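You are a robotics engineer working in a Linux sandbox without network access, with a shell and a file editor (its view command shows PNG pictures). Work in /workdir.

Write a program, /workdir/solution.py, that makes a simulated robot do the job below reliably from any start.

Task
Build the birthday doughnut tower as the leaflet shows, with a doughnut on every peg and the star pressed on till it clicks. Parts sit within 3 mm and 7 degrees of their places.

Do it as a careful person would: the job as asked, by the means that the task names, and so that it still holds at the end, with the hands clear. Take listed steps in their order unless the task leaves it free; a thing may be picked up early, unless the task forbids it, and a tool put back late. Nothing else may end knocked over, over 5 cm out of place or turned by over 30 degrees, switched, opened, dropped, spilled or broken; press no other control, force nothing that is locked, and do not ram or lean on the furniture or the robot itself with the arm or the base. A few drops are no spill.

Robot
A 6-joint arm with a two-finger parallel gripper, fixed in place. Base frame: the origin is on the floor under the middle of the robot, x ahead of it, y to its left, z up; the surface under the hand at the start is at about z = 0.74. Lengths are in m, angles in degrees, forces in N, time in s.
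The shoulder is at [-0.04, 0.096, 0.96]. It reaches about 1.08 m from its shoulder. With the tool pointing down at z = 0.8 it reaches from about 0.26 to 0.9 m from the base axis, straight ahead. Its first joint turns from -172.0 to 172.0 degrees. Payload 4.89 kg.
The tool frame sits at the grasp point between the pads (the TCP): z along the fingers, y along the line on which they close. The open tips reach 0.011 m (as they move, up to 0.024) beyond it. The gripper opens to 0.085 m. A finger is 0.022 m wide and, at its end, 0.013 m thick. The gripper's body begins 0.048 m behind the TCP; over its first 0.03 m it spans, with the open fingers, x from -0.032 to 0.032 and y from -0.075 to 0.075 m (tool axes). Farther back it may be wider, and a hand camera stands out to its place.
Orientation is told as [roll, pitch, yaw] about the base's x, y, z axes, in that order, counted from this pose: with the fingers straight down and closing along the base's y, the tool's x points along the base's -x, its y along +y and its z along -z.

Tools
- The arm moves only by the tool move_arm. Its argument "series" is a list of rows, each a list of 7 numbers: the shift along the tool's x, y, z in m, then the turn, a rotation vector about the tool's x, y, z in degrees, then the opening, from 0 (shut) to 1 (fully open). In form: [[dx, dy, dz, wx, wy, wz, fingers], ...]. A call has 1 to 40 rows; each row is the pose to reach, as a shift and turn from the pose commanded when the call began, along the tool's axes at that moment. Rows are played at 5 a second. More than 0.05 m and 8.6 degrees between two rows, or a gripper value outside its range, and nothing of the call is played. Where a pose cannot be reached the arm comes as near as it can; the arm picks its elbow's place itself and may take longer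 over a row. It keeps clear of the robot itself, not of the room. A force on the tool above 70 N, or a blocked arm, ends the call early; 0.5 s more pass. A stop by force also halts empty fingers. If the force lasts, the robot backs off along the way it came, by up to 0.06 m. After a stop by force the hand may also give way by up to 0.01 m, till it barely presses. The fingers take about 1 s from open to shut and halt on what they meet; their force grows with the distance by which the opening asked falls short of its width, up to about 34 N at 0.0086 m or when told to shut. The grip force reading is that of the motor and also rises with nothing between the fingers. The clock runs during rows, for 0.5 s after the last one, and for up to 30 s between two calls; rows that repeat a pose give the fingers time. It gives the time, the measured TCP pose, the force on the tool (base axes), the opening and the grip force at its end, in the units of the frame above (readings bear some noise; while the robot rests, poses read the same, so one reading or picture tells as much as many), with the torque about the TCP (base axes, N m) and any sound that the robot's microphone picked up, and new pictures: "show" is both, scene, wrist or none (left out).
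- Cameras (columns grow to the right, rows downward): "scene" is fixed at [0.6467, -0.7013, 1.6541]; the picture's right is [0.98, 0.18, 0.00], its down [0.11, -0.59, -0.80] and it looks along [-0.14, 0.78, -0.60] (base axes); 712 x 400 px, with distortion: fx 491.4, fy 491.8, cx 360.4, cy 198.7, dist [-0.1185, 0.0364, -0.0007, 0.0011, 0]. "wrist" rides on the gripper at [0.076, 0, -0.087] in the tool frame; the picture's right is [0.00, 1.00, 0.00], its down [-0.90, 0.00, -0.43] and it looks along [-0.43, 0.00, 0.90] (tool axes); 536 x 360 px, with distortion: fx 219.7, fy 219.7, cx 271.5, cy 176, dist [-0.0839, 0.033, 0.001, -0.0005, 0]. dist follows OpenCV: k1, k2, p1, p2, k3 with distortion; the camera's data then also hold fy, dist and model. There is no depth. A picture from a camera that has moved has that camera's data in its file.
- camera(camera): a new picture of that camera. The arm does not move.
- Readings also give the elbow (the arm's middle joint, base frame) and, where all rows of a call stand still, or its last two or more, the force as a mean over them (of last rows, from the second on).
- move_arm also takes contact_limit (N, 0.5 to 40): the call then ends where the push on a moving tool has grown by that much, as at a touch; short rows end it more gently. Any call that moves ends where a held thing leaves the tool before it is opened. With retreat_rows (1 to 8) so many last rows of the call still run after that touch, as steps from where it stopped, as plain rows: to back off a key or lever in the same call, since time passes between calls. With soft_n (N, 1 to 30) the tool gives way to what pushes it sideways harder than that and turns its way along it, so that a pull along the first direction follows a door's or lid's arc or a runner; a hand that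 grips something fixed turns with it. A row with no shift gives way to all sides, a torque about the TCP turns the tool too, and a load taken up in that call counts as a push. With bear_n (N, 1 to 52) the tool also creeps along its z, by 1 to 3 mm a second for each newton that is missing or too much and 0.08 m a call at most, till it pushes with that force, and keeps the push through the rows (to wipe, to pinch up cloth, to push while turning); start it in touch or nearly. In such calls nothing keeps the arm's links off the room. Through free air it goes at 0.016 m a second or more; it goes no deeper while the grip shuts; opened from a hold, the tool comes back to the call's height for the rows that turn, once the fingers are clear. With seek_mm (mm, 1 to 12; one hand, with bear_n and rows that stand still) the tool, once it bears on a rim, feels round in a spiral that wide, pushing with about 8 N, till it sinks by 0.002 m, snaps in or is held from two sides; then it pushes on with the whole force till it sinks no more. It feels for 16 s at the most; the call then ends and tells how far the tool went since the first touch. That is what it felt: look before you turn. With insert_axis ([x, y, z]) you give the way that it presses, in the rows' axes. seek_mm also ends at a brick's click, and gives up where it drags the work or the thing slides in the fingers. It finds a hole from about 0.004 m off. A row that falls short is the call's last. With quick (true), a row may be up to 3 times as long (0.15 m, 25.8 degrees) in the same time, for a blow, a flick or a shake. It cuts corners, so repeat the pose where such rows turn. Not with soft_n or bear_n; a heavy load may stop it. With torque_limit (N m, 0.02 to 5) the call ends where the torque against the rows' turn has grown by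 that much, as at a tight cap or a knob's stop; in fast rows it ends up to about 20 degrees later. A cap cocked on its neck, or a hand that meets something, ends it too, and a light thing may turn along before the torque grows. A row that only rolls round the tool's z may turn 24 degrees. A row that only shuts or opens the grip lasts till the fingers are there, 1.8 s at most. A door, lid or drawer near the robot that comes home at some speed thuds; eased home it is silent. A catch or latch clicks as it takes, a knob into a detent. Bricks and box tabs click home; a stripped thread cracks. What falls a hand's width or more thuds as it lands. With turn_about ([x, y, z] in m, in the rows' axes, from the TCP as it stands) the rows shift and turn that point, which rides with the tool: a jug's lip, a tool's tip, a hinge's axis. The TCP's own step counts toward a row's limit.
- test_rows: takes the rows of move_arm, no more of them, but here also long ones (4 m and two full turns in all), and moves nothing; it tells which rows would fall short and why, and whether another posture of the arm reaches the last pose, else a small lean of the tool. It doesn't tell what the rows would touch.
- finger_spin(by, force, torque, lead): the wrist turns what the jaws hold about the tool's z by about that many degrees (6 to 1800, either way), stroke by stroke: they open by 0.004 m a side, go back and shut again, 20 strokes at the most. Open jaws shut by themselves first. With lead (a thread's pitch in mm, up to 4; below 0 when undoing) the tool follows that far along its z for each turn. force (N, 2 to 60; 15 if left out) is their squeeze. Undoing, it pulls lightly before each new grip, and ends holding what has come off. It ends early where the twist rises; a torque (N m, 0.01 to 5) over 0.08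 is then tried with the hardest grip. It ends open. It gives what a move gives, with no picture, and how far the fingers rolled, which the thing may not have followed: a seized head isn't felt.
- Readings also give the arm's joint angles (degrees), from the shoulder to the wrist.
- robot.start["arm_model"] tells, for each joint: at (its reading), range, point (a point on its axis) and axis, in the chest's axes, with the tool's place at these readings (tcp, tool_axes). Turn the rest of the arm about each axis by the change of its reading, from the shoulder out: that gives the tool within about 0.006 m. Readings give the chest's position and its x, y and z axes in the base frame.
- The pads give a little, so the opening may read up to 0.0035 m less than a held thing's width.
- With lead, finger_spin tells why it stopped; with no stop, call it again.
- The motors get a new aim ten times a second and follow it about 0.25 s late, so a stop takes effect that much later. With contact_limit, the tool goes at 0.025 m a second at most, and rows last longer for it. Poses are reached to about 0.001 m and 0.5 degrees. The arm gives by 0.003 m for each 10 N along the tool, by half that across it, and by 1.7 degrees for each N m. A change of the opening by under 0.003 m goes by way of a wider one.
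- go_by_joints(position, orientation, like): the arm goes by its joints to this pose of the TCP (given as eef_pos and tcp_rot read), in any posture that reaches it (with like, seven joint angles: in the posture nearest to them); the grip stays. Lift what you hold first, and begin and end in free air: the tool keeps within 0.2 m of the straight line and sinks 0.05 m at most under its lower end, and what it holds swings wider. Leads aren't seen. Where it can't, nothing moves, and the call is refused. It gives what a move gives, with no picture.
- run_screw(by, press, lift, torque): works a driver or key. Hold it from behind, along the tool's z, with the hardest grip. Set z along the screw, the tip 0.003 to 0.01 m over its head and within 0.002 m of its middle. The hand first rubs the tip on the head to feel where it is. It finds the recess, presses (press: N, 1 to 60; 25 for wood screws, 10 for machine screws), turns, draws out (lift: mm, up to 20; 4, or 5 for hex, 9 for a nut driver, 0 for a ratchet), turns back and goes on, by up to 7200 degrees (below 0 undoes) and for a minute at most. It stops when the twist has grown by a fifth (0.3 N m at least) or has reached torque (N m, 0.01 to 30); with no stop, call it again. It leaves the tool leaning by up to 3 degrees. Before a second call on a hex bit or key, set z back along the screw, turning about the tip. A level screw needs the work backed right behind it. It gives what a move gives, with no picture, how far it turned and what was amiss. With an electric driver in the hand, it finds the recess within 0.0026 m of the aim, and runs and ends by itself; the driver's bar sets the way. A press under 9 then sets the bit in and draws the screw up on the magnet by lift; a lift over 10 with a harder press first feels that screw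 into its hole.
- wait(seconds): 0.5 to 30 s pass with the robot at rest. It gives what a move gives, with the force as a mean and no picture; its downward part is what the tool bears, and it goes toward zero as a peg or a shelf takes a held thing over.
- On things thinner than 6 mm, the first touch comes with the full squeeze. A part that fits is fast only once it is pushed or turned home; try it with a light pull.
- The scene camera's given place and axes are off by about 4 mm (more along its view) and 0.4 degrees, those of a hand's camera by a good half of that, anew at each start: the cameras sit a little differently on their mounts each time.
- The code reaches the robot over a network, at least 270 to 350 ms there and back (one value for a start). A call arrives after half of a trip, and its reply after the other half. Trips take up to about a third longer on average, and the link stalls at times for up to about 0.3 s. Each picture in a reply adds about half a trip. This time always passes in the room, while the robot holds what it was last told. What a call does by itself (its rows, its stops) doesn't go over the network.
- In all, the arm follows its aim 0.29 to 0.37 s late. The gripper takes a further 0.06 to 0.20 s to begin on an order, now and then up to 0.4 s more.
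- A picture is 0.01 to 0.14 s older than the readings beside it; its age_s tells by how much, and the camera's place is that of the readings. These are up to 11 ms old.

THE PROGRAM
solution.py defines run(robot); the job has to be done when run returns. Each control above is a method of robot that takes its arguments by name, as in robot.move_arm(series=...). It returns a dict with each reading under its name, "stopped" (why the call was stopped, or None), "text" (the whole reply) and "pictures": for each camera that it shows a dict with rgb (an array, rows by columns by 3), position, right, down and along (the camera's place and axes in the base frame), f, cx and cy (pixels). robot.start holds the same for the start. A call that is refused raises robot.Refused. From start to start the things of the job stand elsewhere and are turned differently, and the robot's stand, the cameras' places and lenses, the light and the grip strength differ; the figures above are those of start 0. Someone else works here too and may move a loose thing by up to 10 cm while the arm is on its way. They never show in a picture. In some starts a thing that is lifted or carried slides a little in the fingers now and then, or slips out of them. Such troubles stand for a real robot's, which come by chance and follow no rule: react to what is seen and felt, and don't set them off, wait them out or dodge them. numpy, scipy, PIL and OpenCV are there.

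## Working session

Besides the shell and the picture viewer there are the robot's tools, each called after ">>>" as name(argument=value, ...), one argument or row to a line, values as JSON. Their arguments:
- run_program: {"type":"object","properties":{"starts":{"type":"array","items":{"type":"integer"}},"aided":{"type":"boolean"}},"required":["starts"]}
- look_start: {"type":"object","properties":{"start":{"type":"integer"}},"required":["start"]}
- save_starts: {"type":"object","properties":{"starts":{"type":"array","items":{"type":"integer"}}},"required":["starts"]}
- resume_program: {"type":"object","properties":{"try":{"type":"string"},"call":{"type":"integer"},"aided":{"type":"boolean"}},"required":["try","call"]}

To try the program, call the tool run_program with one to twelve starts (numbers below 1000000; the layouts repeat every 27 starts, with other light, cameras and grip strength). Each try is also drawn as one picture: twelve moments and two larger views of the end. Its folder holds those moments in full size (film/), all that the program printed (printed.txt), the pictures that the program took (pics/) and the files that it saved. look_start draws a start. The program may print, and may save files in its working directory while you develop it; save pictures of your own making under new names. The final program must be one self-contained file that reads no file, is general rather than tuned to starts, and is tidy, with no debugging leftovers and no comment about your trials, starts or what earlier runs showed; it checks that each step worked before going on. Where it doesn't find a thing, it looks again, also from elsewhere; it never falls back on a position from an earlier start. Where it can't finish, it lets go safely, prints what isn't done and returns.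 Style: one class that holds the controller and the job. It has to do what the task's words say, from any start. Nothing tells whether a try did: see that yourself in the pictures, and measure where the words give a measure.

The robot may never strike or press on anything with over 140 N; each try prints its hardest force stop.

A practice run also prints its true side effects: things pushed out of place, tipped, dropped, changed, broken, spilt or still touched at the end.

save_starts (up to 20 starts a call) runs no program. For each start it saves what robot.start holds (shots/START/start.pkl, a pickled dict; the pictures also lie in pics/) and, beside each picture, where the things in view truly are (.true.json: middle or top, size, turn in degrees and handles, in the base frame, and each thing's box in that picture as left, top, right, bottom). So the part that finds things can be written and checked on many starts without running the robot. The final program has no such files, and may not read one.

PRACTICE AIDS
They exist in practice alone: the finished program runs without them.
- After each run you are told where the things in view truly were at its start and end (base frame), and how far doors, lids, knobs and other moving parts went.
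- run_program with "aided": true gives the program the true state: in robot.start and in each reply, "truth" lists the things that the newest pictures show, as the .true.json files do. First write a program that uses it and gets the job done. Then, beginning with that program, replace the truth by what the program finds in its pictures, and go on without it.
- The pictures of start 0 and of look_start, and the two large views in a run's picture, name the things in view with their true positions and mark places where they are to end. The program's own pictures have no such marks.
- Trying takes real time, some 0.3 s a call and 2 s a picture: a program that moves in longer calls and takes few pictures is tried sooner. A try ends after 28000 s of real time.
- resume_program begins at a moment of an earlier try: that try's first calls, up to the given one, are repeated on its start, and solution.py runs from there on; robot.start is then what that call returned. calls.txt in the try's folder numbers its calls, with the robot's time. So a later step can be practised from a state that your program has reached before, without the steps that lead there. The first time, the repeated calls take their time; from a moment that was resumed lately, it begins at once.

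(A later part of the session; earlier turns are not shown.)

```bash
cd /workdir && cat src/c_vision.py
```

```text
# ---------------------------------------------------------------- pictures
# A view holds an undistorted, white-balanced picture, the camera's pose and lens, and a mask of the hand.

# For each paint, a mix of red, green and blue that is higher inside the outline than outside.
EDGE_MIX = {'gold': (0.55, 0, -1), 'plate': (0, 0, 1), 'red': (0.5, -1, 0), 'dough': (0.8, 0, -1),
            'chocolate': (0.3, -0.8, -0.3), 'pink': (0.6, -1, 0.3), 'white': (-0.3, 0.3, 0.6)}
# A pale part in shadow is darker than its ground; such an edge counts for this much.
SHADED = 0.5


def make_view(shot, gain, mount, tool, opening):
    lens = np.array([[shot['f'], 0, shot['cx']], [0, shot.get('fy', shot['f']), shot['cy']], [0, 0, 1]])
    ideal = np.array([[shot['f'], 0, shot['cx']], [0, shot['f'], shot['cy']], [0, 0, 1]])
    source = cv2.initUndistortRectifyMap(lens, np.array(shot.get('dist', [0.0] * 5)), None, ideal,
                                         shot['rgb'].shape[1::-1], cv2.CV_32FC2)[0]
    rgb = cv2.remap(shot['rgb'].astype(np.float32), source, None, cv2.INTER_CUBIC).clip(0, 255) * gain
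    axes = Rotation.from_matrix(np.transpose([shot['right'], shot['down'], shot['along']]))
    given = shift(shot['position']) @ turn(axes.as_rotvec(degrees=True))
    view = Record(rgb=rgb, given=given, pose=given @ mount, focal=shot['f'], centre=ideal[:2, 2], tool=tool,
                  clear=np.pad(np.ones(np.subtract(rgb.shape[:2], 10), np.float32), 5), tints={}, layers={})
    mask_out(view, [apply(tool, corners) for corners in finger_corners(round(opening / MM))])
    return view


def mask_out(view, point_sets):
    for points in point_sets:
        corners = silhouette(view, points).corners.round().astype(np.int32)
        cv2.fillConvexPoly(view.clear, corners, 0)
        cv2.polylines(view.clear, [corners], True, 0, 4)


def white_balance(views):
    """The gains that make the table's grey neutral, at a fixed brightness."""
    pixels = np.vstack([view.rgb[:200:4, ::4].reshape(-1, 3) for view in views])
    low, high = np.percentile(pixels.mean(1), (40, 90))
    pixels = pixels[(pixels.mean(1) > low) & (pixels.mean(1) < high)]
    return np.float32(170 / np.median(pixels.mean(1)) / np.median(pixels / pixels.mean(1, keepdims=True), axis=0))


def project(view, points):
    local = (points - view.pose[:3, 3]) @ view.pose[:3, :3]
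    return local[..., :2] / np.maximum(local[..., 2:], 1e-3) * view.focal + view.centre


def sample(image, pixels, outside=0.0):
    """The image's values at pixels (rows, columns, 2)."""
    return cv2.remap(image, pixels.astype(np.float32), None, cv2.INTER_LINEAR, borderValue=outside)


def tint(view, paint):
    """How much each pixel looks like a paint, from 0 to 1."""
    if paint not in view.tints:
        red, green, blue = cv2.split(view.rgb)
        warm, yellow = (red - green) / (red + green + 12), (green - blue) / (green + blue + 12)
        view.tints[paint] = {
            'gold': lambda: ramp(yellow - 0.6 * warm, 0.17, 0.31) * ramp(warm, -0.02, 0.04),
            'red': lambda: ramp(warm, 0.3, 0.48) * ramp(yellow, -0.12, -0.06) * ramp(red, 30, 55),
            'pink': lambda: ramp(warm, 0.08, 0.2) * ramp(-yellow, 0, 0.06) * ramp(red / (blue + 1), 1.0, 1.2),
            'chocolate': lambda: ramp(warm, 0.03, 0.12) * ramp(-green, -85, -60) * ramp(yellow, -0.04, 0.02),
            'dough': lambda: ramp(warm, 0.07, 0.12) * ramp(yellow, 0.12, 0.22) * ramp(green / (red + 1), 0.55, 0.63),
            'white': lambda: ramp(green, 40, 80) * ramp(-abs(warm), -0.1, -0.06) * ramp(-abs(yellow), -0.2, -0.12),
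            'plate': lambda: ramp(green, 30, 60) * ramp(-abs(warm), -0.1, -0.06) * ramp(-abs(yellow), -0.15, -0.09),
        }[paint]().astype(np.float32)
    return view.tints[paint]


def layers(view, paint):
    """Two channels: the paint's edge mix, and how well a pixel suits the inside of its outline."""
    if paint not in view.layers:
        view.layers[paint] = cv2.merge([view.rgb @ np.float32(EDGE_MIX[paint]), tint(view, paint)])
    return view.layers[paint]


def silhouette(view, points):
    """The order of the points on their outline in the picture, its corners and outward normals."""
    pixels = project(view, points)
    order = cv2.convexHull(pixels.astype(np.float32), returnPoints=False).ravel()
    corners = pixels[order]
    sides = np.roll(corners, -1, 0) - corners
    lengths = np.maximum(np.hypot(*sides.T), 1e-9)
    return Record(order=order, corners=corners, lengths=lengths, normals=sides[:, ::-1] * [1, -1] / lengths[:, None],
                  low=corners.min(0) - 2, high=corners.max(0) + 2, height=points[:, 2].mean())


def silhouettes(view, things):
    shapes = []
    for thing in things:
        if (middle_of(thing) - view.pose[:3, 3]) @ view.pose[:3, 2] > 0.03:
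            for piece in thing.solids:
                shapes.append(silhouette(view, apply(thing.pose, piece.points)))
                shapes[-1].paint = piece.paint
    return shapes


def outline(view, thing, blockers=(), spacing=2.5):
    """Points on the thing's visible outline, by paint: {paint: (points, normals in the picture)}."""
    shapes, found = silhouettes(view, [thing]), {}
    for piece, shape in zip(thing.solids, shapes):
        ends = np.r_[0, np.cumsum(shape.lengths)]
        steps = np.arange(0.5, ends[-1] + 0.5, max(spacing, ends[-1] * spacing / 400)).clip(max=ends[-1] - 1e-9)
        side = np.searchsorted(ends, steps, 'right') - 1
        share = ((steps - ends[side]) / shape.lengths[side])[:, None]
        first, second = piece.points[shape.order[side]], piece.points[np.roll(shape.order, -1)[side]]
        points = apply(thing.pose, first + (second - first) * share)
        pixels = project(view, points)
        seen = sample(view.clear, pixels[None])[0] > 0.99
        for other in (*shapes, *blockers):
            hides = other.paint == shape.paint or other.height > shape.height - 4 * MM
            if other is not shape and hides and (other.low < shape.high).all() and (shape.low < other.high).all():
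                seen &= (pixels @ other.normals.T - (other.corners * other.normals).sum(1)).max(1) > 1.5
        if seen.any():
            found.setdefault(piece.paint, []).append((points[seen], shape.normals[side][seen]))
    return {paint: tuple(map(np.vstack, zip(*parts))) for paint, parts in found.items()}


def find_edges(view, paint, pixels, normals, reach):
    """Where the paint's edge lies along each normal (pixels), and how clear it is (0 to 1)."""
    steps = np.arange(-reach - 2.5, reach + 2.51, 0.25)
    strips = sample(layers(view, paint), pixels[:, None] + normals[:, None] * steps[:, None])
    steps, drop = steps[10:-10], (strips[:, 7:-13, 0] - strips[:, 13:-7, 0])
    suits = np.maximum(strips[:, :-20, 1], strips[:, 4:-16, 1])
    if paint in ('plate', 'white'):
        drop = np.maximum(drop, -SHADED * drop)
    else:
        suits *= 1 - 0.7 * np.minimum(strips[:, 20:, 1], strips[:, 18:-2, 1])
    peaks = np.zeros_like(drop)
    peaks[:, 1:-1] = drop[:, 1:-1] * ((drop[:, 1:-1] >= drop[:, 2:]) & (drop[:, 1:-1] >= drop[:, :-2]))
    best = (np.sqrt(np.maximum(peaks, 0)) * (0.3 + suits) / (1 + 0.5 * (steps / reach) ** 2)).argmax(1)
    rows = np.arange(len(best))
    crest = np.maximum(drop - 0.7 * drop[rows, best, None], 0) * (abs(steps - steps[best, None]) < 1.1) + 1e-9
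    return crest @ steps / crest.sum(1), ramp(peaks[rows, best], 2, 8) * (0.3 + 0.7 * suits[rows, best])


def edge_equations(view, thing, blockers, reach):
    """For each point of the outline: its miss, its weight, and how motions of thing and camera change the miss."""
    equations = [np.empty((0, 14))]
    for paint, (points, normals) in outline(view, thing, blockers).items():
        miss, weight = find_edges(view, paint, project(view, points), normals, reach)
        local = (points - view.pose[:3, 3]) @ view.pose[:3, :3]
        slope = np.c_[normals, -(normals * local[:, :2]).sum(1) / local[:, 2]] * view.focal / local[:, 2:]
        push = slope @ view.pose[:3, :3].T
        equations.append(np.c_[miss, weight, push * MM, np.radians(np.cross(points - middle_of(thing), push)),
                               -slope * MM, -np.radians(np.cross(local, slope))])
    return np.vstack(equations)


def solve_edges(equations, columns, leeway, so_far, reach):
    """The step (mm, degrees) that best meets the edges, held back by each freedom's leeway."""
    miss, step = equations[:, 0], np.zeros(len(leeway))
    spring = 1 / np.square(leeway)
    for width in (reach, reach / 2, reach / 3, reach / 4):
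        weight = equations[:, 1] / (1 + ((miss - columns @ step) / width) ** 2) ** 2
        weighted = columns.T * weight
        step = np.linalg.solve(weighted @ columns + np.diag(spring), weighted @ miss - spring * so_far)
    return step


def nudged(thing, step, axes=np.eye(3)):
    centre = middle_of(thing)
    return moved(thing, shift(centre + axes @ step[:3] * MM) @ turn(axes @ step[3:6]) @ shift(-centre) @ thing.pose)


def fit(thing, views, leeway, others=(), axes=np.eye(3), reaches=(5, 3, 2, 2)):
    """A copy of the thing, drawn onto the edges in the views. Leeway is in mm and degrees, along and about the axes.

    Its score is the share of the visible outline that the pictures bear out.
    """
    blockers, total = [silhouettes(view, others) for view in views], np.zeros(6)
    for reach in reaches:
        equations = np.vstack([np.empty((0, 14)),
                               *[edge_equations(view, thing, hiding, reach) for view, hiding in zip(views, blockers)]])
        columns = np.c_[equations[:, 2:5] @ axes, equations[:, 5:8] @ axes]
        step = solve_edges(equations, columns, np.maximum(leeway, 1e-3), total, reach)
        thing, total = nudged(thing, step, axes), total + step
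    tolerance = np.maximum(np.linalg.norm(equations[:, 2:5], axis=1), 0.9)
    support = equations[:, 1] * ramp(-abs(equations[:, 0] - columns @ step) / tolerance, -1.6, -0.8)
    thing.score = support.sum() / max(len(support), 15)
    return thing


def best_offset(thing, offsets, views):
    """Among shifts of the thing, the one whose outline best parts its paint from the ground."""
    total, count = np.zeros(len(offsets)), 1
    for view in views:
        gap = max(1.4, 2.5 * MM * view.focal / np.linalg.norm(middle_of(thing) - view.pose[:3, 3]))
        for paint, (points, normals) in outline(view, thing, spacing=2 * gap).items():
            pixels = project(view, points + offsets[:, None])
            inner, outer = (sample(layers(view, paint), pixels + side * gap * normals) for side in (-1, 1))
            total += (np.clip((inner[..., 0] - outer[..., 0]) / 25, -1, 1) * inner[..., 1]).sum(1)
            count += len(points)
    thing = moved(thing, shift(offsets[total.argmax()]) @ thing.pose)
    thing.score = total.max() / max(count, 12)
    return thing


@lru_cache(maxsize=None)
def resting_turns(kind, tumbled):
    """The ways in which a part stands; if tumbled, also those in which it leans or lies."""
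    yaws = {'base': range(0, 45, 5), 'middle plate': range(0, 90, 10), 'star': range(0, 180, 15),
            'long pillar': range(0, 90, 15), 'short pillar': range(0, 90, 15)}.get(kind, (0,))
    turns = [turn(0, 0, yaw) for yaw in yaws]
    leans = {'long pillar': (90,), 'short pillar': (70, 90, 110), 'top plate': (20, 116), 'star': (100,),
             **dict.fromkeys(DOUGHNUTS, (25, 50, 80))}.get(kind, ())
    if tumbled:
        turns += [turn(0, 0, yaw) @ turn(lean, 0, 0)
                  for lean in leans for yaw in range(0, 360, 15 if lean > 60 else 30)]
    return turns


def icing_match(doughnut, views):
    """How well the faces in view show the doughnut's icing on its top and bare dough underneath."""
    total, weights = 0.0, 1e-6
    for view in views:
        sight = view.pose[:3, 3] - middle_of(doughnut)
        facing = sight @ doughnut.pose[:3, 2] / np.linalg.norm(sight)
        ring = np.array([heading(a) * radius + UP * (21 if facing > 0 else 1)
                         for a in range(0, 360, 30) for radius in (13, 16, 19, 22)]) * MM
        pixels = project(view, apply(doughnut.pose, ring))[None]
        weight = sample(view.clear, pixels) * facing ** 2
        total += (sample(tint(view, doughnut.kind if facing > 0 else 'dough'), pixels) * weight).sum()
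        weights += weight.sum()
    return total / weights


def settle(thing, views, others=(), leeway=5):
    """The thing fitted with all freedoms; it stays level unless the views speak against that."""
    best = fit(thing, views, np.multiply((1, 1, 1, 2, 2, 2), leeway), others)
    if tilt_of(best.pose) < 20:
        level = fit(moved(best, upright(best.pose)), views, np.multiply((1, 1, 1, 0, 0, 2), leeway), others)
        if tilt_of(best.pose) < 3 or level.score > best.score - 0.04:
            best = level
    if thing.kind in DOUGHNUTS:
        best.score *= ramp(icing_match(best, views), 0.08, 0.35)
    best.score *= ramp(corners_of(best)[:, 2].min() - TABLE_Z, -0.012, -0.004)
    return best


def search(kind, seed, views, others=(), tumbled=True):
    """The best pose of a part whose middle is near the seed."""
    across = np.arange(-15, 16, 3) * MM
    offsets, trials = block(across, across, np.arange(-8, 9, 4) * MM), []
    for rotation in resting_turns(kind, tumbled):
        thing = make_thing(kind, shift(seed) @ rotation @ shift(0, 0, -MIDDLE[kind] * MM))
        thing.pose[2, 3] += max(0, TABLE_Z + 8 * MM - corners_of(thing)[:, 2].min())
        trials.append(best_offset(thing, offsets, views))
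    trials.sort(key=lambda trial: -trial.score)
    best = max((fit(trial, views, (5, 5, 5, 10, 10, 10), others) for trial in trials[:9]), key=lambda one: one.score)
    if kind in DOUGHNUTS and tumbled:
        flipped = moved(best, best.pose @ shift(0, 0, 23 * MM) @ turn(180, 0, 0))
        if icing_match(flipped, views) > icing_match(best, views) + 0.2:
            best = flipped
    return settle(best, views, others)


def find_in_hand(held, view):
    """The held part as the view shows it. It stays midway between the pads, and can only sink or pivot there."""
    jaws = view.tool[:3, 1]
    level = np.cross(UP, jaws) / np.linalg.norm(np.cross(UP, jaws))
    axes = np.c_[level, jaws, np.cross(level, jaws)]
    leeway = (0.15, 1, 2, 0.2, 0.5, 3 if held.kind == 'middle plate' else 0.2)
    trials = [fit(nudged(held, np.array([0, 0, sunk, 0, 0, 0]), axes), [view], leeway, axes=axes, reaches=(4, 3, 2))
              for sunk in range(0, max(LONG_SLIDE.get(held.kind, 0), 12) + 1, 3)]
    seen = max(trials, key=lambda one: one.score - min(20 * np.linalg.norm(middle_of(one) - middle_of(held)), 0.15))
    return moved(seen, shift(jaws * (jaws @ (middle_of(held) - middle_of(seen)))) @ seen.pose)


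def find_again(tower, views):
    """The best pose of a tower that was pushed along the table."""
    def spun(thing, angles, steps):
        offsets = block(steps * MM, steps * MM, (0,))
        trials = [best_offset(moved(thing, thing.pose @ turn(0, 0, angle)), offsets, views) for angle in angles]
        return sorted(trials, key=lambda trial: -trial.score)

    rough = spun(tower, range(-24, 25, 8), np.arange(-120, 121, 4))[0]
    closer = spun(rough, range(-90, 90, 3), np.arange(-6, 7, 3))[:6]
    trials = [fit(trial, views, (5, 5, 0, 0, 0, 3)) for trial in closer]
    return max(trials, key=lambda one: one.score - abs(wrap(yaw_of(one.pose) - yaw_of(tower.pose))) / 3000)
```

```bash
cd /workdir && cat src/d_scene.py src/e_plan.py
```

```text
def calibrate(base, views):
    """Fits the base's pose together with how the camera sits on its mount, and gives both."""
    leeway = (50, 50, 1, 0.001, 0.001, 20, 8, 8, 8, 0.5, 0.5, 0.5)
    base = moved(base, shift(*base.pose[:2, 3], TABLE_Z) @ turn(0, 0, yaw_of(base.pose)))
    mount, total = np.eye(4), np.zeros(12)
    for reach in (8, 6, 4, 3, 2, 2):
        for view in views:
            view.pose = view.given @ mount
        equations = np.vstack([edge_equations(view, base, (), reach) for view in views])
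        step = solve_edges(equations, equations[:, 2:], leeway, total, reach)
        base, mount, total = nudged(base, step), mount @ shift(step[6:9] * MM) @ turn(step[9:]), total + step
    return base, mount


# ---------------------------------------------------------------- maps of the table
# A chart is a square grid in the base frame's x and y; its columns run along x and its rows along y.

def make_chart(centre, reach, cell):
    return Record(centre=centre, reach=reach, origin=centre[:2] - reach, cell=cell, size=int(2 * reach / cell))


def read_chart(chart, image, points):
    cells = np.clip(np.rint((points[..., :2] - chart.origin) / chart.cell).astype(int), 0, chart.size - 1)
    return image[cells[..., 1], cells[..., 0]]


def blend(chart, z, views, image_of, steepness):
    """The views' images laid onto a level plane and averaged, in favour of those that look straight down."""
    total, weights = 0, 1e-6
    axis = np.arange(chart.size, dtype=np.float32) * chart.cell
    for view in views:
        corner = np.r_[chart.origin, z] - view.pose[:3, 3]
        lens = [[view.focal, 0, view.centre[0]], [0, view.focal, view.centre[1]], [0, 0, 1]]
        mapping = lens @ view.pose[:3, :3].T @ np.c_[np.eye(3)[:, :2] * chart.cell, corner]
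        image, clear = (cv2.warpPerspective(source, mapping, (chart.size, chart.size),
                                            flags=cv2.INTER_LINEAR | cv2.WARP_INVERSE_MAP)
                        for source in (image_of(view), view.clear))
        x, y, drop = axis + np.float32(corner[0]), axis[:, None] + np.float32(corner[1]), np.float32(corner[2])
        ahead = x * view.pose[0, 2] + y * view.pose[1, 2] + drop * view.pose[2, 2] > 0.03
        weight = (clear * ahead * (drop ** 2 / (x * x + y * y + drop ** 2)) ** (steepness / 2))[..., None]
        total, weights = total + image.reshape(*clear.shape, -1) * weight, weights + weight
    return np.squeeze(total / weights).astype(np.float32)


def ring_scores(chart, image, inner, outer):
    """How evenly a circle of the inner radius is brighter than one of the outer radius (mm)."""
    def at(radius, angle):
        return np.roll(image, -np.rint(heading(angle)[1::-1] * radius * MM / chart.cell).astype(int), (0, 1))

    return np.mean([np.clip((at(inner, a) - at(outer, a)) / 25, -1, 1) for a in range(0, 360, 15)], 0)


# Marks that lead to parts. A pale ring: its radii (mm, inside and outside), its height, and the middle above it.
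RINGS = {'base': ([(116, 130)], 16, 0), 'middle plate': ([(76, 89)], 6, 0), 'top plate': ([(27, 39)], 18, 26),
         'white': ([(17, 31), (17, 0)], 20, -8)}
MARKS = {'base': ['base'], 'middle plate': ['middle plate'], 'top plate': ['top plate', 'gold'], 'star': ['red'],
         'long pillar': ['gold'], 'short pillar': ['gold'], **{kind: [kind, 'dough'] for kind in DOUGHNUTS}}
LOOKALIKES = {'middle plate': ['plate'], 'top plate': ['gold', 'plate', 'white', 'dough'], 'star': ['red', 'pink'],
              'long pillar': ['gold', 'dough'], 'short pillar': ['gold', 'dough'],
              'chocolate': ['dough', *DOUGHNUTS], 'pink': ['dough', 'red', *DOUGHNUTS],
              'white': ['dough', 'plate', *DOUGHNUTS]}


def seeds(mark, views, chart, highest):
    """The places where a mark suggests a part's middle, best first. Parts may rest up to highest above the table."""
    if mark in RINGS:
        rings, height, rise = RINGS[mark]
        heights = TABLE_Z + height * MM + np.arange(0.003, highest + 0.004, 0.012)
        images = [blend(chart, z, views, lambda view: view.rgb[..., 2].copy(), 6) for z in heights]
        votes = np.array([np.min([ring_scores(chart, image, *ring) for ring in rings], 0) for image in images])
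        heights, blur = heights + rise * MM, 3 * MM
    else:
        tall = mark in ('gold', 'red')
        heights = TABLE_Z + np.arange(0.012, highest + (0.055 if tall else 0.03), 0.008)
        votes = np.array([blend(chart, z, views, lambda view: tint(view, mark), 3) for z in heights])
        blur = (5 if tall else 14) * MM
    votes = ndimage.gaussian_filter(votes, (0.6, blur / chart.cell, blur / chart.cell), mode='nearest')
    best = votes.max(0)
    peaks = np.argwhere((best == ndimage.maximum_filter(best, int(0.024 / chart.cell))) & (best > 0.05))
    return [np.r_[chart.origin + chart.cell * np.array([column, row]), heights[votes[:, row, column].argmax()]]
            for row, column in sorted(map(tuple, peaks), key=lambda peak: -best[peak])[:40]]


def best_views(views, point, most=4):
    """The views that show the point largest."""
    def size(view):
        offset = point - view.pose[:3, 3]
        around = project(view, point + 0.015 * np.array([heading(a) for a in (0, 90, 180, 270)]))
        seen = sample(view.clear, around[None]).mean() * (offset @ view.pose[:3, 2] > 0.03)
        return seen * -offset[2] / (offset @ offset)

    return [view for view in sorted(views, key=size, reverse=True)[:most] if size(view) > 0.5]


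def find_base(views, chart):
    trials = [search('base', seed, best_views(views, seed), tumbled=False)
              for seed in seeds('base', views, make_chart(chart.centre, chart.reach, 3 * MM), 0)[:3]]
    return max((trial for trial in trials if trial.score > 0.3), key=lambda trial: trial.score, default=None)


def best_turn(base, views):
    """The base turned to match its pegs, and then, by eighths of a turn, its square stud."""
    def best(thing, angles, leeway):
        trials = [fit(moved(thing, thing.pose @ turn(0, 0, angle)), views, leeway) for angle in angles]
        return max(trials, key=lambda trial: trial.score)

    stud = best(base, range(0, 45, 5), (3, 3, 1, 0, 0, 3))
    stud.solids = base.solids[1:2]
    return moved(base, best(stud, (0, 45), (0.3, 0.3, 0, 0, 0, 0)).pose)


def square_up(base, table):
    """The base turned by quarters, so that its x is nearest to the table's length."""
    yaw = yaw_of(table) + 90 + wrap(yaw_of(base.pose) - yaw_of(table), 90)
    return moved(base, shift(base.pose[:3, 3]) @ turn(0, 0, yaw))


def straight_edges(chart, image):
    """Long straight edges in a map: (one end, other end, step in brightness across)."""
    found = cv2.createLineSegmentDetector().detect(np.clip(image, 0, 255).astype(np.uint8))[0]
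    edges = []
    for ends in [] if found is None else found.reshape(-1, 2, 2) * chart.cell + chart.origin:
        along = ends[1] - ends[0]
        if np.linalg.norm(along) > 0.06:
            line, across = np.linspace(*ends, 20), along[::-1] * [1, -1] / np.linalg.norm(along) * 0.015
            sides = [np.median(read_chart(chart, image, line + sign * across)) for sign in (1, -1)]
            edges.append((*ends, abs(sides[0] - sides[1]) * (min(sides) > 5)))
    return edges


LEAFLET_WIDTH, LEAFLET_LENGTH = 0.42, 0.3


def raised_points(views):
    """Marks that two views agree on, which lie well above the table."""
    sift, points = cv2.SIFT_create(contrastThreshold=0.015), []
    marks = [sift.detectAndCompute(np.clip(view.rgb.mean(2), 0, 255).astype(np.uint8), view.clear.astype(np.uint8))
             for view in views]
    for (one, (keys, looks)), (two, (other_keys, other_looks)) in combinations(zip(views, marks), 2):
        if min(len(keys), len(other_keys)) < 2:
            continue
        for match, second in cv2.BFMatcher().knnMatch(looks, other_looks, k=2):
            if match.distance < 0.8 * second.distance:
                rays = np.array([view.pose[:3, :3] @ np.r_[(key.pt - view.centre) / view.focal, 1]
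                                 for view, key in ((one, keys[match.queryIdx]), (two, other_keys[match.trainIdx]))])
                eyes = np.array([one.pose[:3, 3], two.pose[:3, 3]])
                depths = np.linalg.lstsq(rays.T * [1, -1], eyes[1] - eyes[0], rcond=None)[0]
                ends = eyes + rays * depths[:, None]
                baseline = np.linalg.norm(np.cross(eyes[1] - eyes[0], rays[0] / np.linalg.norm(rays[0])))
                if depths.min() > 0.1 and baseline > 0.08 and np.linalg.norm(ends[0] - ends[1]) < 3 * MM:
                    points.append(ends.mean(0))
    points = np.reshape(points, (-1, 3))
    return points[points[:, 2] > TABLE_Z + 0.02]


def find_leaflet(views):
    """The leaning leaflet and the foot that it stands on, as solids; none if it isn't seen."""
    points, best = raised_points(views), np.empty((0, 3))
    random = np.random.default_rng(0)
    for _ in range(600 if len(points) > 12 else 0):
        a, b, c = points[random.choice(len(points), 3, replace=False)]
        normal = np.cross(b - a, c - a)
        normal /= np.linalg.norm(normal) + 1e-12
        near = points[abs((points - a) @ normal) < 5 * MM]
        if 0.25 < abs(normal[2]) < 0.75 and len(near) > len(best):
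            best = near
    if len(best) < 12:
        return []
    for _ in range(3):
        normal = np.linalg.svd(best - best.mean(0), full_matrices=False)[2][2]
        normal *= np.sign(normal[2])
        across = np.cross(UP, normal) / np.linalg.norm(normal[:2])
        near = (abs((points - best.mean(0)) @ normal) < 5 * MM) & (abs((points - best.mean(0)) @ across) < 0.3)
        best = points[near]
    slope = np.cross(normal, across)
    foot = best.mean(0) - slope * (best[:, 2].mean() - TABLE_Z) / slope[2]
    sides = leaflet_sides(views, foot + across * np.percentile((best - foot) @ across, (1, 99)).mean(), across, slope)
    sheets = ((slope * (LEAFLET_LENGTH + 0.012), -8 * MM * normal), (np.cross(UP, across) * 0.2, 5 * MM * UP))
    return [solid([side + along + depth for side in sides for along in (0, length) for depth in (0, thickness)])
            for length, thickness in sheets]


def leaflet_sides(views, middle, across, slope):
    """The two ends of the leaflet's foot, a little apart from its edges, which are brighter than their ground."""
    aside = np.arange(-0.03, 0.03, MM)
    lines = middle + aside[:, None, None] * across + np.linspace(0.02, LEAFLET_LENGTH - 0.02, 40)[:, None] * slope
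    contrast = np.zeros(len(aside))
    for view, side in product(views, (-across, across)):
        inner, outer = (project(view, lines + side * (LEAFLET_WIDTH / 2 + step)) for step in (-2 * MM, 2 * MM))
        drop = sample(layers(view, 'plate'), inner)[..., 0] - sample(layers(view, 'plate'), outer)[..., 0]
        contrast += (drop.clip(-30, 30) * sample(view.clear, inner) * sample(view.clear, outer)).sum(1)
    return [middle + across * (aside[contrast.argmax()] + side * (LEAFLET_WIDTH / 2 + 2 * MM)) for side in (-1, 1)]


def find_table(edges, robot_at):
    """The table's frame, from its front edge against the dark floor: x runs inwards and y to the left."""
    one, two, _ = max(edges, key=lambda edge: np.linalg.norm(edge[1] - edge[0]) * edge[2])
    inward = (two - one)[::-1] * [1, -1]
    inward *= np.sign(inward @ (one - robot_at[:2]))
    return shift(*one, TABLE_Z) @ turn(0, 0, np.degrees(np.arctan2(inward[1], inward[0])))


def find_wall(chart, brightness, table, leftmost):
    """How far left (table frame) the hand may go: up to the dark seam at the wall's foot, or just past the things."""
    across = leftmost + np.arange(0.015, 0.33, 0.002)
    lines = apply(table, block(np.linspace(0.04, 0.5, 40), across, (0,))).reshape(40, -1, 3)
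    seen = read_chart(chart, brightness, lines)
    seam = np.median(np.minimum(seen[:, :-24], seen[:, 24:]) - seen[:, 12:-12], 0)
    return across[12 + seam.argmax()] if seam.max() > 4 else leftmost + 0.06


def walls(table, left):
    """The wall on the left, the one behind the table, and the room under the ceiling that a shelf may take."""
    return [solid(apply(table, block(*spans))) for spans in (((-0.3, 1), (left - 0.01, left + 0.3), (0, 1)),
                                                             ((0.68, 1), (-2, 2), (0, 1)),
                                                             ((0.48, 1), (-2, 2), (0.61, 1)))]


def regions(chart, mask, least_area):
    """The convex outlines (base x and y) of a mask's large patches."""
    mask = cv2.morphologyEx(mask.astype(np.uint8), cv2.MORPH_OPEN, np.ones((7, 7)))
    return [cv2.convexHull(patch)[:, 0] * chart.cell + chart.origin
            for patch in cv2.findContours(mask, cv2.RETR_EXTERNAL, cv2.CHAIN_APPROX_SIMPLE)[0]
            if cv2.contourArea(patch) * chart.cell ** 2 > least_area]


def find_clutter(chart, picture):
    """Large blue, green and purple things, as mounds of a hand's height."""
    red, green, blue = cv2.split(picture)
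    return [solid([(*(corner + inward * (patch.mean(0) - corner)), TABLE_Z + z)
                   for corner in patch for inward, z in ((0, 0), (0, 0.06), (0.35, 0.1))])
            for patch in regions(chart, np.maximum(green, blue) > 1.25 * red + 10, 0.004)]


def find_relief(chart, picture, edges):
    """How high the low things rise over the table: the wooden board, and rims along straight edges."""
    def cells(points):
        return np.rint((np.array(points) - chart.origin) / chart.cell).astype(np.int32)

    relief = np.zeros(picture.shape[:2], np.float32)
    for edge in edges:
        cv2.polylines(relief, [cells(edge[:2])], False, 0.012, 3)
    red, green, blue = cv2.split(picture)
    for patch in regions(chart, (red > 1.3 * blue) & (green > 1.15 * blue) & (green > 90), 0.01):
        cv2.fillConvexPoly(relief, cells(patch), 0.009)
    return relief


# ---------------------------------------------------------------- the arm and its paths

SHOULDER = np.array([0.06, 0, 0.96])
UPPER_ARM, FOREARM, SIDE_STEP, WRIST_STEP, HAND_LENGTH = 0.425, 0.392, 0.134, 0.1, 0.242
LONGEST_SPAN = 0.808
CEILING = 1.14
# The ways to vary a path, plainest first: its rise, its bulge away from the robot, and the tool's straightening.
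DETOURS = sorted(product(np.arange(0, 0.34, 0.02), (0, 0.07, -0.07, 0.14, -0.14, -0.21), (0, 0.9)),
                 key=lambda way: way[0] + abs(way[1]) / 2.5 + way[2] / 15)
DRIFTS = [np.zeros(3), *[heading(angle) * slope for slope in (0.15, 0.4) for angle in range(0, 360, 45)]]


def posture(poses):
    """For each tool pose: the angle of the arm's last joint, balls that cover the arm, and its slack.

    The slack falls from 1 to 0 as the arm nears one of its limits, or its elbow the pole behind it.
    """
    across, along = poses[:, :3, 0], poses[:, :3, 2]
    wrist = poses[:, :3, 3] - HAND_LENGTH * along - SHOULDER
    radius = np.hypot(wrist[:, 0], wrist[:, 1])
    bearing = np.arctan2(wrist[:, 1], wrist[:, 0]) - np.arcsin(np.minimum(SIDE_STEP / radius, 1))
    side = np.c_[-np.sin(bearing), np.cos(bearing), 0 * bearing]
    spread = np.linalg.norm(np.cross(along, side), axis=1) + 1e-9
    step = np.cross(along, side) / spread[:, None]
    end = wrist - WRIST_STEP * step - SIDE_STEP * side
    span = np.linalg.norm(end, axis=1, keepdims=True)
    share = (UPPER_ARM ** 2 - FOREARM ** 2 + span ** 2) / (2 * span)
    elbow = (end * share + np.cross(end, side) * np.sqrt(np.maximum(UPPER_ARM ** 2 - share ** 2, 0))) / span
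    roll = np.degrees(np.arctan2((np.cross(across, step) * along).sum(1), -(across * step).sum(1)))
    centres = SHOULDER + np.stack([wrist, end + SIDE_STEP * side, end + SIDE_STEP * side / 2,
                                   *[end + (elbow - end) * k / 5 for k in range(6)],
                                   *[elbow * k / 5 + SIDE_STEP * side for k in (3, 4, 5)]], 1)
    bend = np.degrees(np.arctan2((np.cross(end - elbow, step) * side).sum(1), ((end - elbow) * step).sum(1)))
    off_pole = np.cross(elbow, side)[:, 2] + 0.105 - 0.17 * np.maximum(bearing - 1.3, 0)
    slack = np.min([(LONGEST_SPAN - span[:, 0]) / 0.04, (span[:, 0] - 0.24) / 0.05, (radius - 0.29) / 0.05,
                    off_pole / 0.03, (166 - abs(roll)) / 25, (150 - abs(wrap(bend + 13))) / 25,
                    (spread - 0.45) / 0.2], 0).clip(max=1)
    return Record(roll=roll, slack=slack, balls=np.concatenate([centres, np.full((*centres.shape[:2], 1), 0.07)], -1))


def bearing_of(point):
    return np.degrees(np.arctan2(point[1] - SHOULDER[1], point[0] - SHOULDER[0]))


def raised(pose, rise):
    """The pose lifted, and moved in or out as far as the arm's limits ask."""
    aside = np.array(sorted(range(-120, 121, 5), key=abs)) * MM
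    poses = np.repeat(pose[None], len(aside), 0)
    poses[:, :3, 3] += aside[:, None] * heading(bearing_of(pose[:3, 3])) + UP * np.clip(CEILING - pose[2, 3], 0, rise)
    return poses[np.argmax(posture(poses).slack > 0)]


def backed_off(tools, distance, slant=0.0):
    """Tool poses moved as nearly upwards as they can go between the open jaws, or slanting back along the fingers."""
    way = (UP - tools[..., 2:3, 1] * tools[..., :3, 1]) * (1 - slant) - tools[..., :3, 2] * slant
    tools = tools.copy()
    tools[..., :3, 3] += distance * way / np.linalg.norm(way, axis=-1, keepdims=True)
    return tools


def clearance(poses, balls, solids):
    """At each pose, the least gap that the arm and the balls on its tool keep from the solids and the table's rims."""
    body = np.concatenate([carried(poses, balls), posture(poses).balls], 1)
    return np.minimum(gaps(body, solids).min(1), (body[..., 2] - body[..., 3]).min(1) - TABLE_Z - 0.012)


def drift_from(pose, balls, solids, margin):
    """The least shift per rise by which the tool, going up from a pose, gains the margin from what stands beside it."""
    rises = np.array([0.04, 0.08, 0.12, 0.16])
    poses = np.array([raised(shift(drift * rise) @ pose, rise) for drift in DRIFTS for rise in rises])
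    spare = clearance(poses, balls, solids).reshape(len(DRIFTS), -1) - margin * rises / 0.15
    return DRIFTS[spare.min(1).clip(max=0).argmax()]


def find_route(start, goal, balls, solids, margin, table=None):
    """The lowest free way as tool poses (up and across, down), or None. Given a table, it keeps off its front edge."""
    ends = np.array([start, goal])
    tight, least_slack = min(clearance(ends, balls, solids).min(), 4 * MM) - 2 * MM, min(posture(ends).slack.min(), 0)
    outward = heading(bearing_of(ends[:, :3, 3].mean(0)))
    twist = wrap(bearing_of(goal[:3, 3]) - bearing_of(start[:3, 3])) - np.diff(posture(ends).roll)[0]
    drifts = [drift_from(end, balls, solids, margin) for end in ends]
    for rise, bulge, straighten in DETOURS:
        over_start, over_goal = (raised(shift(drift * rise) @ end, rise) for end, drift in zip(ends, drifts))
        legs = [glide(start, over_start), glide(over_start, over_goal, 0.03, 6.5, twist, bulge * outward, straighten),
                glide(over_goal, goal)]
        route = np.concatenate([legs[0], [over_start], legs[1], [over_goal], legs[2]])
        arm, inside = posture(route), np.ones(1) if table is None else (np.linalg.inv(table) @ route)[:, 0, 3]
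        if (arm.slack.min() > least_slack - 0.03 and abs(np.diff(arm.roll)).max() < 45
                and inside.min() > min(inside[0], inside[-1], 0.1) - 0.02):
            gap = clearance(route, balls, solids)
            if gap.min() > tight and gap[len(legs[0]):-len(legs[2])].min() > margin:
                return np.split(route, [-len(legs[2])])
    return None


def find_vantages(point, distance, count, balls, solids):
    """Free tool poses whose camera looks at the point from well apart directions, in the order of the wrist's turn."""
    sight = turn(0, -CAMERA_LEAN, 0)[:3, 2]
    choices = np.array(list(product((1, 1.25, 1.55, 1.9), (-15, 0, 15, 30, 45), range(0, 360, 20))))
    poses = np.array([shift(point) @ aim(yaw, tilt) @ shift(-CAMERA_AT - far * distance * sight)
                      for far, tilt, yaw in choices])
    arm, sights = posture(poses), poses[:, :3, :3] @ sight
    lines = point - sights[:, None] * np.arange(0.04, distance, 0.02)[:, None]
    hidden = gaps(np.concatenate([lines, np.full((*lines.shape[:2], 1), 0.01)], -1), solids).min(1) < 0
    cost = 2 * choices[:, 0] + abs(choices[:, 1] - 5) / 45 + abs(arm.roll) / 250 + 1.5 * hidden
    cost[(arm.slack < 0.2) | (clearance(poses, balls, solids) < 0.025)] = np.inf
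    chosen = []
    while len(chosen) < count and np.isfinite(cost.min()):
        chosen.append(cost.argmin())
        cost = cost + 3 * ramp(-np.linalg.norm(sights - sights[chosen[-1]], axis=1), -0.8, 0)
    return poses[sorted(chosen, key=lambda index: arm.roll[index])]


def crowding(gap, enough):
    """The cost of coming closer than enough."""
    return np.where(gap > 1 * MM, 4 * ramp(-gap, -enough, 0) ** 2, np.inf)


def rate_holds(tools, part, width, manners, solids, ground, limit):
    """For each tool pose that holds the part: the cost of coming and going there, and the number of the best manner.

    A manner is the opening beyond the part's width, the slant of the way, and its cost; ground gives the height
    of the low things. Costs above the limit may be given as endless.
    """
    arm, shut = posture(tools), hand_balls(round(width / MM))
    floor = np.clip(corners_of(part)[:, 2].min(), TABLE_Z, TABLE_Z + 0.012)
    lowest = (tools[:, 2, :3] @ shut[:, :3].T - shut[:, 3]).min(1) + tools[:, 2, 3]
    plain = crowding(lowest - floor, 4.5 * MM) + 2 * (1 + tools[:, 2, 2]) + abs(arm.roll) / 400
    plain[(arm.slack <= 0) | (tools[:, 2, 2] > 0.05) | (abs(tools[:, 2, 1]) > 0.75)] = np.inf
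    if (plain < limit).any():
        plain[plain < limit] += crowding(gaps(carried(tools[plain < limit], shut), solids, 0.01), 4 * MM).max(1)
    costs, own = np.full((len(manners), len(tools)), np.inf), solids_of([part])
    enough = np.array([2.5] * len(own) + [5 if piece.paint == 'plate' else 10 for piece in solids] + [1]) * MM
    stops = np.linspace(0, STAND_OFF, 13)
    for row, (extra, slant, cost) in enumerate(manners):
        usable = plain + cost + 1.5 * (1 - arm.slack) ** 2 < np.minimum(costs.min(0), limit)
        if usable.any() and width + extra <= FULL_OPENING:
            way = np.concatenate([backed_off(tools[usable], stop, slant * (stop > 0.015)) for stop in stops])
            hand, arms = carried(way, hand_balls(round((width + extra) / MM))), posture(way)
            gap = gaps(np.concatenate([hand, arms.balls], 1), own + solids, 0.01)
            gap, low = gap.reshape(len(stops), usable.sum(), -1).min(0), hand[:usable.sum()]
            slack = arms.slack.reshape(len(stops), -1).min(0)
            smooth = np.ptp(arms.roll.reshape(len(stops), -1), axis=0) < 45
            strain = np.where((slack > 0) & smooth, 1.5 * (1 - slack) ** 2, np.inf)
            overlap = ramp((ground(low[..., :3]) - low[..., 2] + low[..., 3]).max(1), -3 * MM, 2 * MM)
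            costs[row, usable] = plain[usable] + cost + strain + crowding(gap, enough).max(1) + 1.5 * overlap
    return costs.min(0), costs.argmin(0)
```

```bash
cd /workdir && cat lib.py t51.py sub.py
```

```text
import glob,pickle,time,sys,json,os
exec(compile(''.join(open(f).read() for f in sorted(glob.glob('/workdir/src/[a-f]_*.py'))),'/workdir/v/all.py','exec'))
open('/workdir/v/all.py','w').write(''.join(open(f).read() for f in sorted(glob.glob('/workdir/src/[a-f]_*.py'))))
from geo import truth
np.set_printoptions(precision=2,suppress=True,linewidth=160)
def toolpose(o):
    H=shift(o['eef_pos']); H[:3,:3]=Rotation.from_euler('xyz',o['tcp_rot'],degrees=True).as_matrix(); return H@FINGERS_DOWN
def mk(o,gain=np.ones(3,np.float32),mount=np.eye(4)):
    c=o['pictures']['wrist']
    if 'eef_pos' in o: T=toolpose(o)
    else:
        P=shift(c['position']);P[:3,:3]=np.array([c['right'],c['down'],c['along']]).T
        T=P@np.linalg.inv(shift(CAMERA_AT)@turn(0,-25.5,0)@turn(0,0,90))
    return make_view(c,gain,mount,T,o.get('width',.085))
def draw(v,things,size=None,at=None,z=3,others=()):
    im=cv2.resize((v.rgb*(.75+.25*v.clear[...,None])).clip(0,255).astype(np.uint8)[...,::-1],None,fx=z,fy=z,interpolation=cv2.INTER_CUBIC)
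    for t in things:
        for p,(P,N) in outline(v,t,silhouettes(v,others)).items():
            for q in project(v,P): cv2.circle(im,tuple(((q+.5)*z-.5).round().astype(int)),1,(0,255,0),-1)
    if size:
        c=(project(v,middle_of(things[0]) if at is None else at)+.5)*z
        im=cv2.getRectSubPix(im,(size,size),tuple(map(float,c)))
    return im
def sheet(T,n,name='v/a.png'):
    T=list(T)+[T[0]*0]*(-len(T)%n);cv2.imwrite('/workdir/'+name,np.vstack([np.hstack(T[i:i+n]) for i in range(0,len(T),n)]))
def log6(s): return pickle.load(open(f'/workdir/runs/006_start{s}/log.pkl','rb'))['log']
NAME={'round tower base':'base','star topper':'star'}
def kind_of(t): return NAME.get(t['name'],t['name'].replace(' doughnut',''))
def cmp(f,T):
    c=[t for t in T if kind_of(t)==f.kind]
    if not c: return None
    h=np.vstack([p.points for p in SOLIDS[f.kind]])[:,2].max()
    ctr=f.pose[:3,3]+f.pose[:3,2]*h/2
    t=min(c,key=lambda t:np.linalg.norm(ctr-t['centre']))
    return (ctr-t['centre'])*1000,tilt_of(f.pose),t['tilt'],wrap(yaw_of(f.pose)-t['yaw'],90)
def chartpic(b,views):
    ch=b.chart;im=blend(ch,.748,views,lambda v:v.rgb,8).clip(0,255).astype(np.uint8)[...,::-1].copy()
    im[b.relief>.01]=(0,200,200)
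    px=lambda P:((P[:,:2]-ch.origin)/ch.cell).round().astype(np.int32)
    for s in b.room[:-1]: cv2.polylines(im,[cv2.convexHull(px(s.points))],True,(255,0,0),1)
    for t in b.things:
        cv2.polylines(im,[cv2.convexHull(px(corners_of(t)))],True,(0,255,0) if t.score>.55 else (0,0,255),1)
    cv2.polylines(im,[px(apply(b.table,np.array([[0,-1.,0],[0,1,0]])))],False,(0,0,255),1)
    M=cv2.getRotationMatrix2D((360,360),-45,1);return cv2.warpAffine(im,M,(720,720))[220:620][::-1]
class Run:
    def __init__(s,name):
        s.dir=f'/workdir/runs/{name}'; d=pickle.load(open(s.dir+'/dev.pkl','rb')); s.log,s.snaps,s.state=d['log'],d['snaps'],d['state']
        s.pic=dict(zip([n for n,o in s.log.items() if 'wrist' in o['pictures']][::-1],sorted(glob.glob(s.dir+'/pics/*_wrist.png'),key=lambda f:-int(os.path.basename(f).split('_')[0]))))
    def view(s,n):
        o=s.log[n]; c=dict(o['pictures']['wrist']); c['rgb']=cv2.imread(s.pic[n])[...,::-1].copy()
        v=make_view(c,s.state['gain'],s.state['mount'],toolpose(o),o['width']); v.n=n; return v
    def truth(s,n):
        t=s.log[n].get('truth',[]); return t['things'] if isinstance(t,dict) else t
    def builder(s,n):
        b=TowerBuilder.__new__(TowerBuilder); vars(b).update(s.state); vars(b).update(s.snaps[n]); b.tried=[]
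        b.things=[moved(t,t.pose) for t in b.things]; b.held=b.held and moved(b.held,b.held.pose)
        for t in b.things+([b.held] if b.held else []): t.solids=SOLIDS[t.kind]
        return b
# sheet of wrist pictures number a..b (file numbers) of a run
import glob,sys,os,json,cv2,numpy as np
d,a,b=sys.argv[1],int(sys.argv[2]),int(sys.argv[3]); T=[]
for f in sorted(glob.glob('runs/%s/pics/*_wrist.png'%d),key=lambda f:int(os.path.basename(f).split('_')[0])):
    n=int(os.path.basename(f).split('_')[0])
    if a<=n<=b:
        j=json.load(open(f[:-4]+'.json')); im=cv2.imread(f)[30:330,98:438]; im=cv2.resize(im,None,fx=1.1,fy=1.1); cv2.putText(im,str(n),(4,20),0,.7,(0,255,0),2); T.append(im); print(n,np.round(j['position'],3),np.round(j['along'],2),j.get('t'))
T+=[T[0]*0]*(-len(T)%4)
cv2.imwrite('v/a.png',np.vstack([np.hstack(T[i:i+4]) for i in range(0,len(T),4)]))
def sub(p,*pairs):
    p='/workdir/'+p;s=open(p).read()
    for a,b in pairs:
        assert s.count(a)==1,(p,a,s.count(a))
        s=s.replace(a,b)
    open(p,'w').write(s)
final_a built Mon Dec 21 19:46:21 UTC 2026: route drift, reach(), weighted standoff correction
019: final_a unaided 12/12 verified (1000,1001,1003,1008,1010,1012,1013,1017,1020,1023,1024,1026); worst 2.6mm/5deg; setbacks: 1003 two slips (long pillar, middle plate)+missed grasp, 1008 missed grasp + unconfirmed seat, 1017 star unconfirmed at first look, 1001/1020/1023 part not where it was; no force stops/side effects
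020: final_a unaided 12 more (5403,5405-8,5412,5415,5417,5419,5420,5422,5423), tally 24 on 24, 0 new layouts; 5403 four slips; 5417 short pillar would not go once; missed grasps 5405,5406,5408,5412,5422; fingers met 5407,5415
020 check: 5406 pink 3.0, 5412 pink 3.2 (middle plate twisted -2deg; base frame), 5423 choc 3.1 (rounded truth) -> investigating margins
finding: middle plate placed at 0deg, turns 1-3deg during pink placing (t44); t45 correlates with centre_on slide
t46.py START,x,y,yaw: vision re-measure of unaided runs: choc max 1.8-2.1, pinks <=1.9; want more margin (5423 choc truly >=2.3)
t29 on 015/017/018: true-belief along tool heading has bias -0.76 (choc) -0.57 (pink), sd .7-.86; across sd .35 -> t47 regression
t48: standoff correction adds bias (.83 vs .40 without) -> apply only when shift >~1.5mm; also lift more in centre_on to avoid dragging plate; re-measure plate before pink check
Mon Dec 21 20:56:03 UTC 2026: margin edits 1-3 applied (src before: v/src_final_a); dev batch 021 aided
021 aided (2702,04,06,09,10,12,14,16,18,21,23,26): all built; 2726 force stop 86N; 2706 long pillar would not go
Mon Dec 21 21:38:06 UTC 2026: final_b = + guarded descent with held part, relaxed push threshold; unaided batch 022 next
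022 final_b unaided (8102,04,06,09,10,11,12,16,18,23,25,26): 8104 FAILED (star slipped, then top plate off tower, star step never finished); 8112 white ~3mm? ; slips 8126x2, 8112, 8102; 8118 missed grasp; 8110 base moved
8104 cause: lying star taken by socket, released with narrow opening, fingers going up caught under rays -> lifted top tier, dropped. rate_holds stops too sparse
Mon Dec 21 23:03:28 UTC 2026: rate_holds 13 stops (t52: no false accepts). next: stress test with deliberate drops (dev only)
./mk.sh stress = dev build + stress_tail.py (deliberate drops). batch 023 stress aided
```

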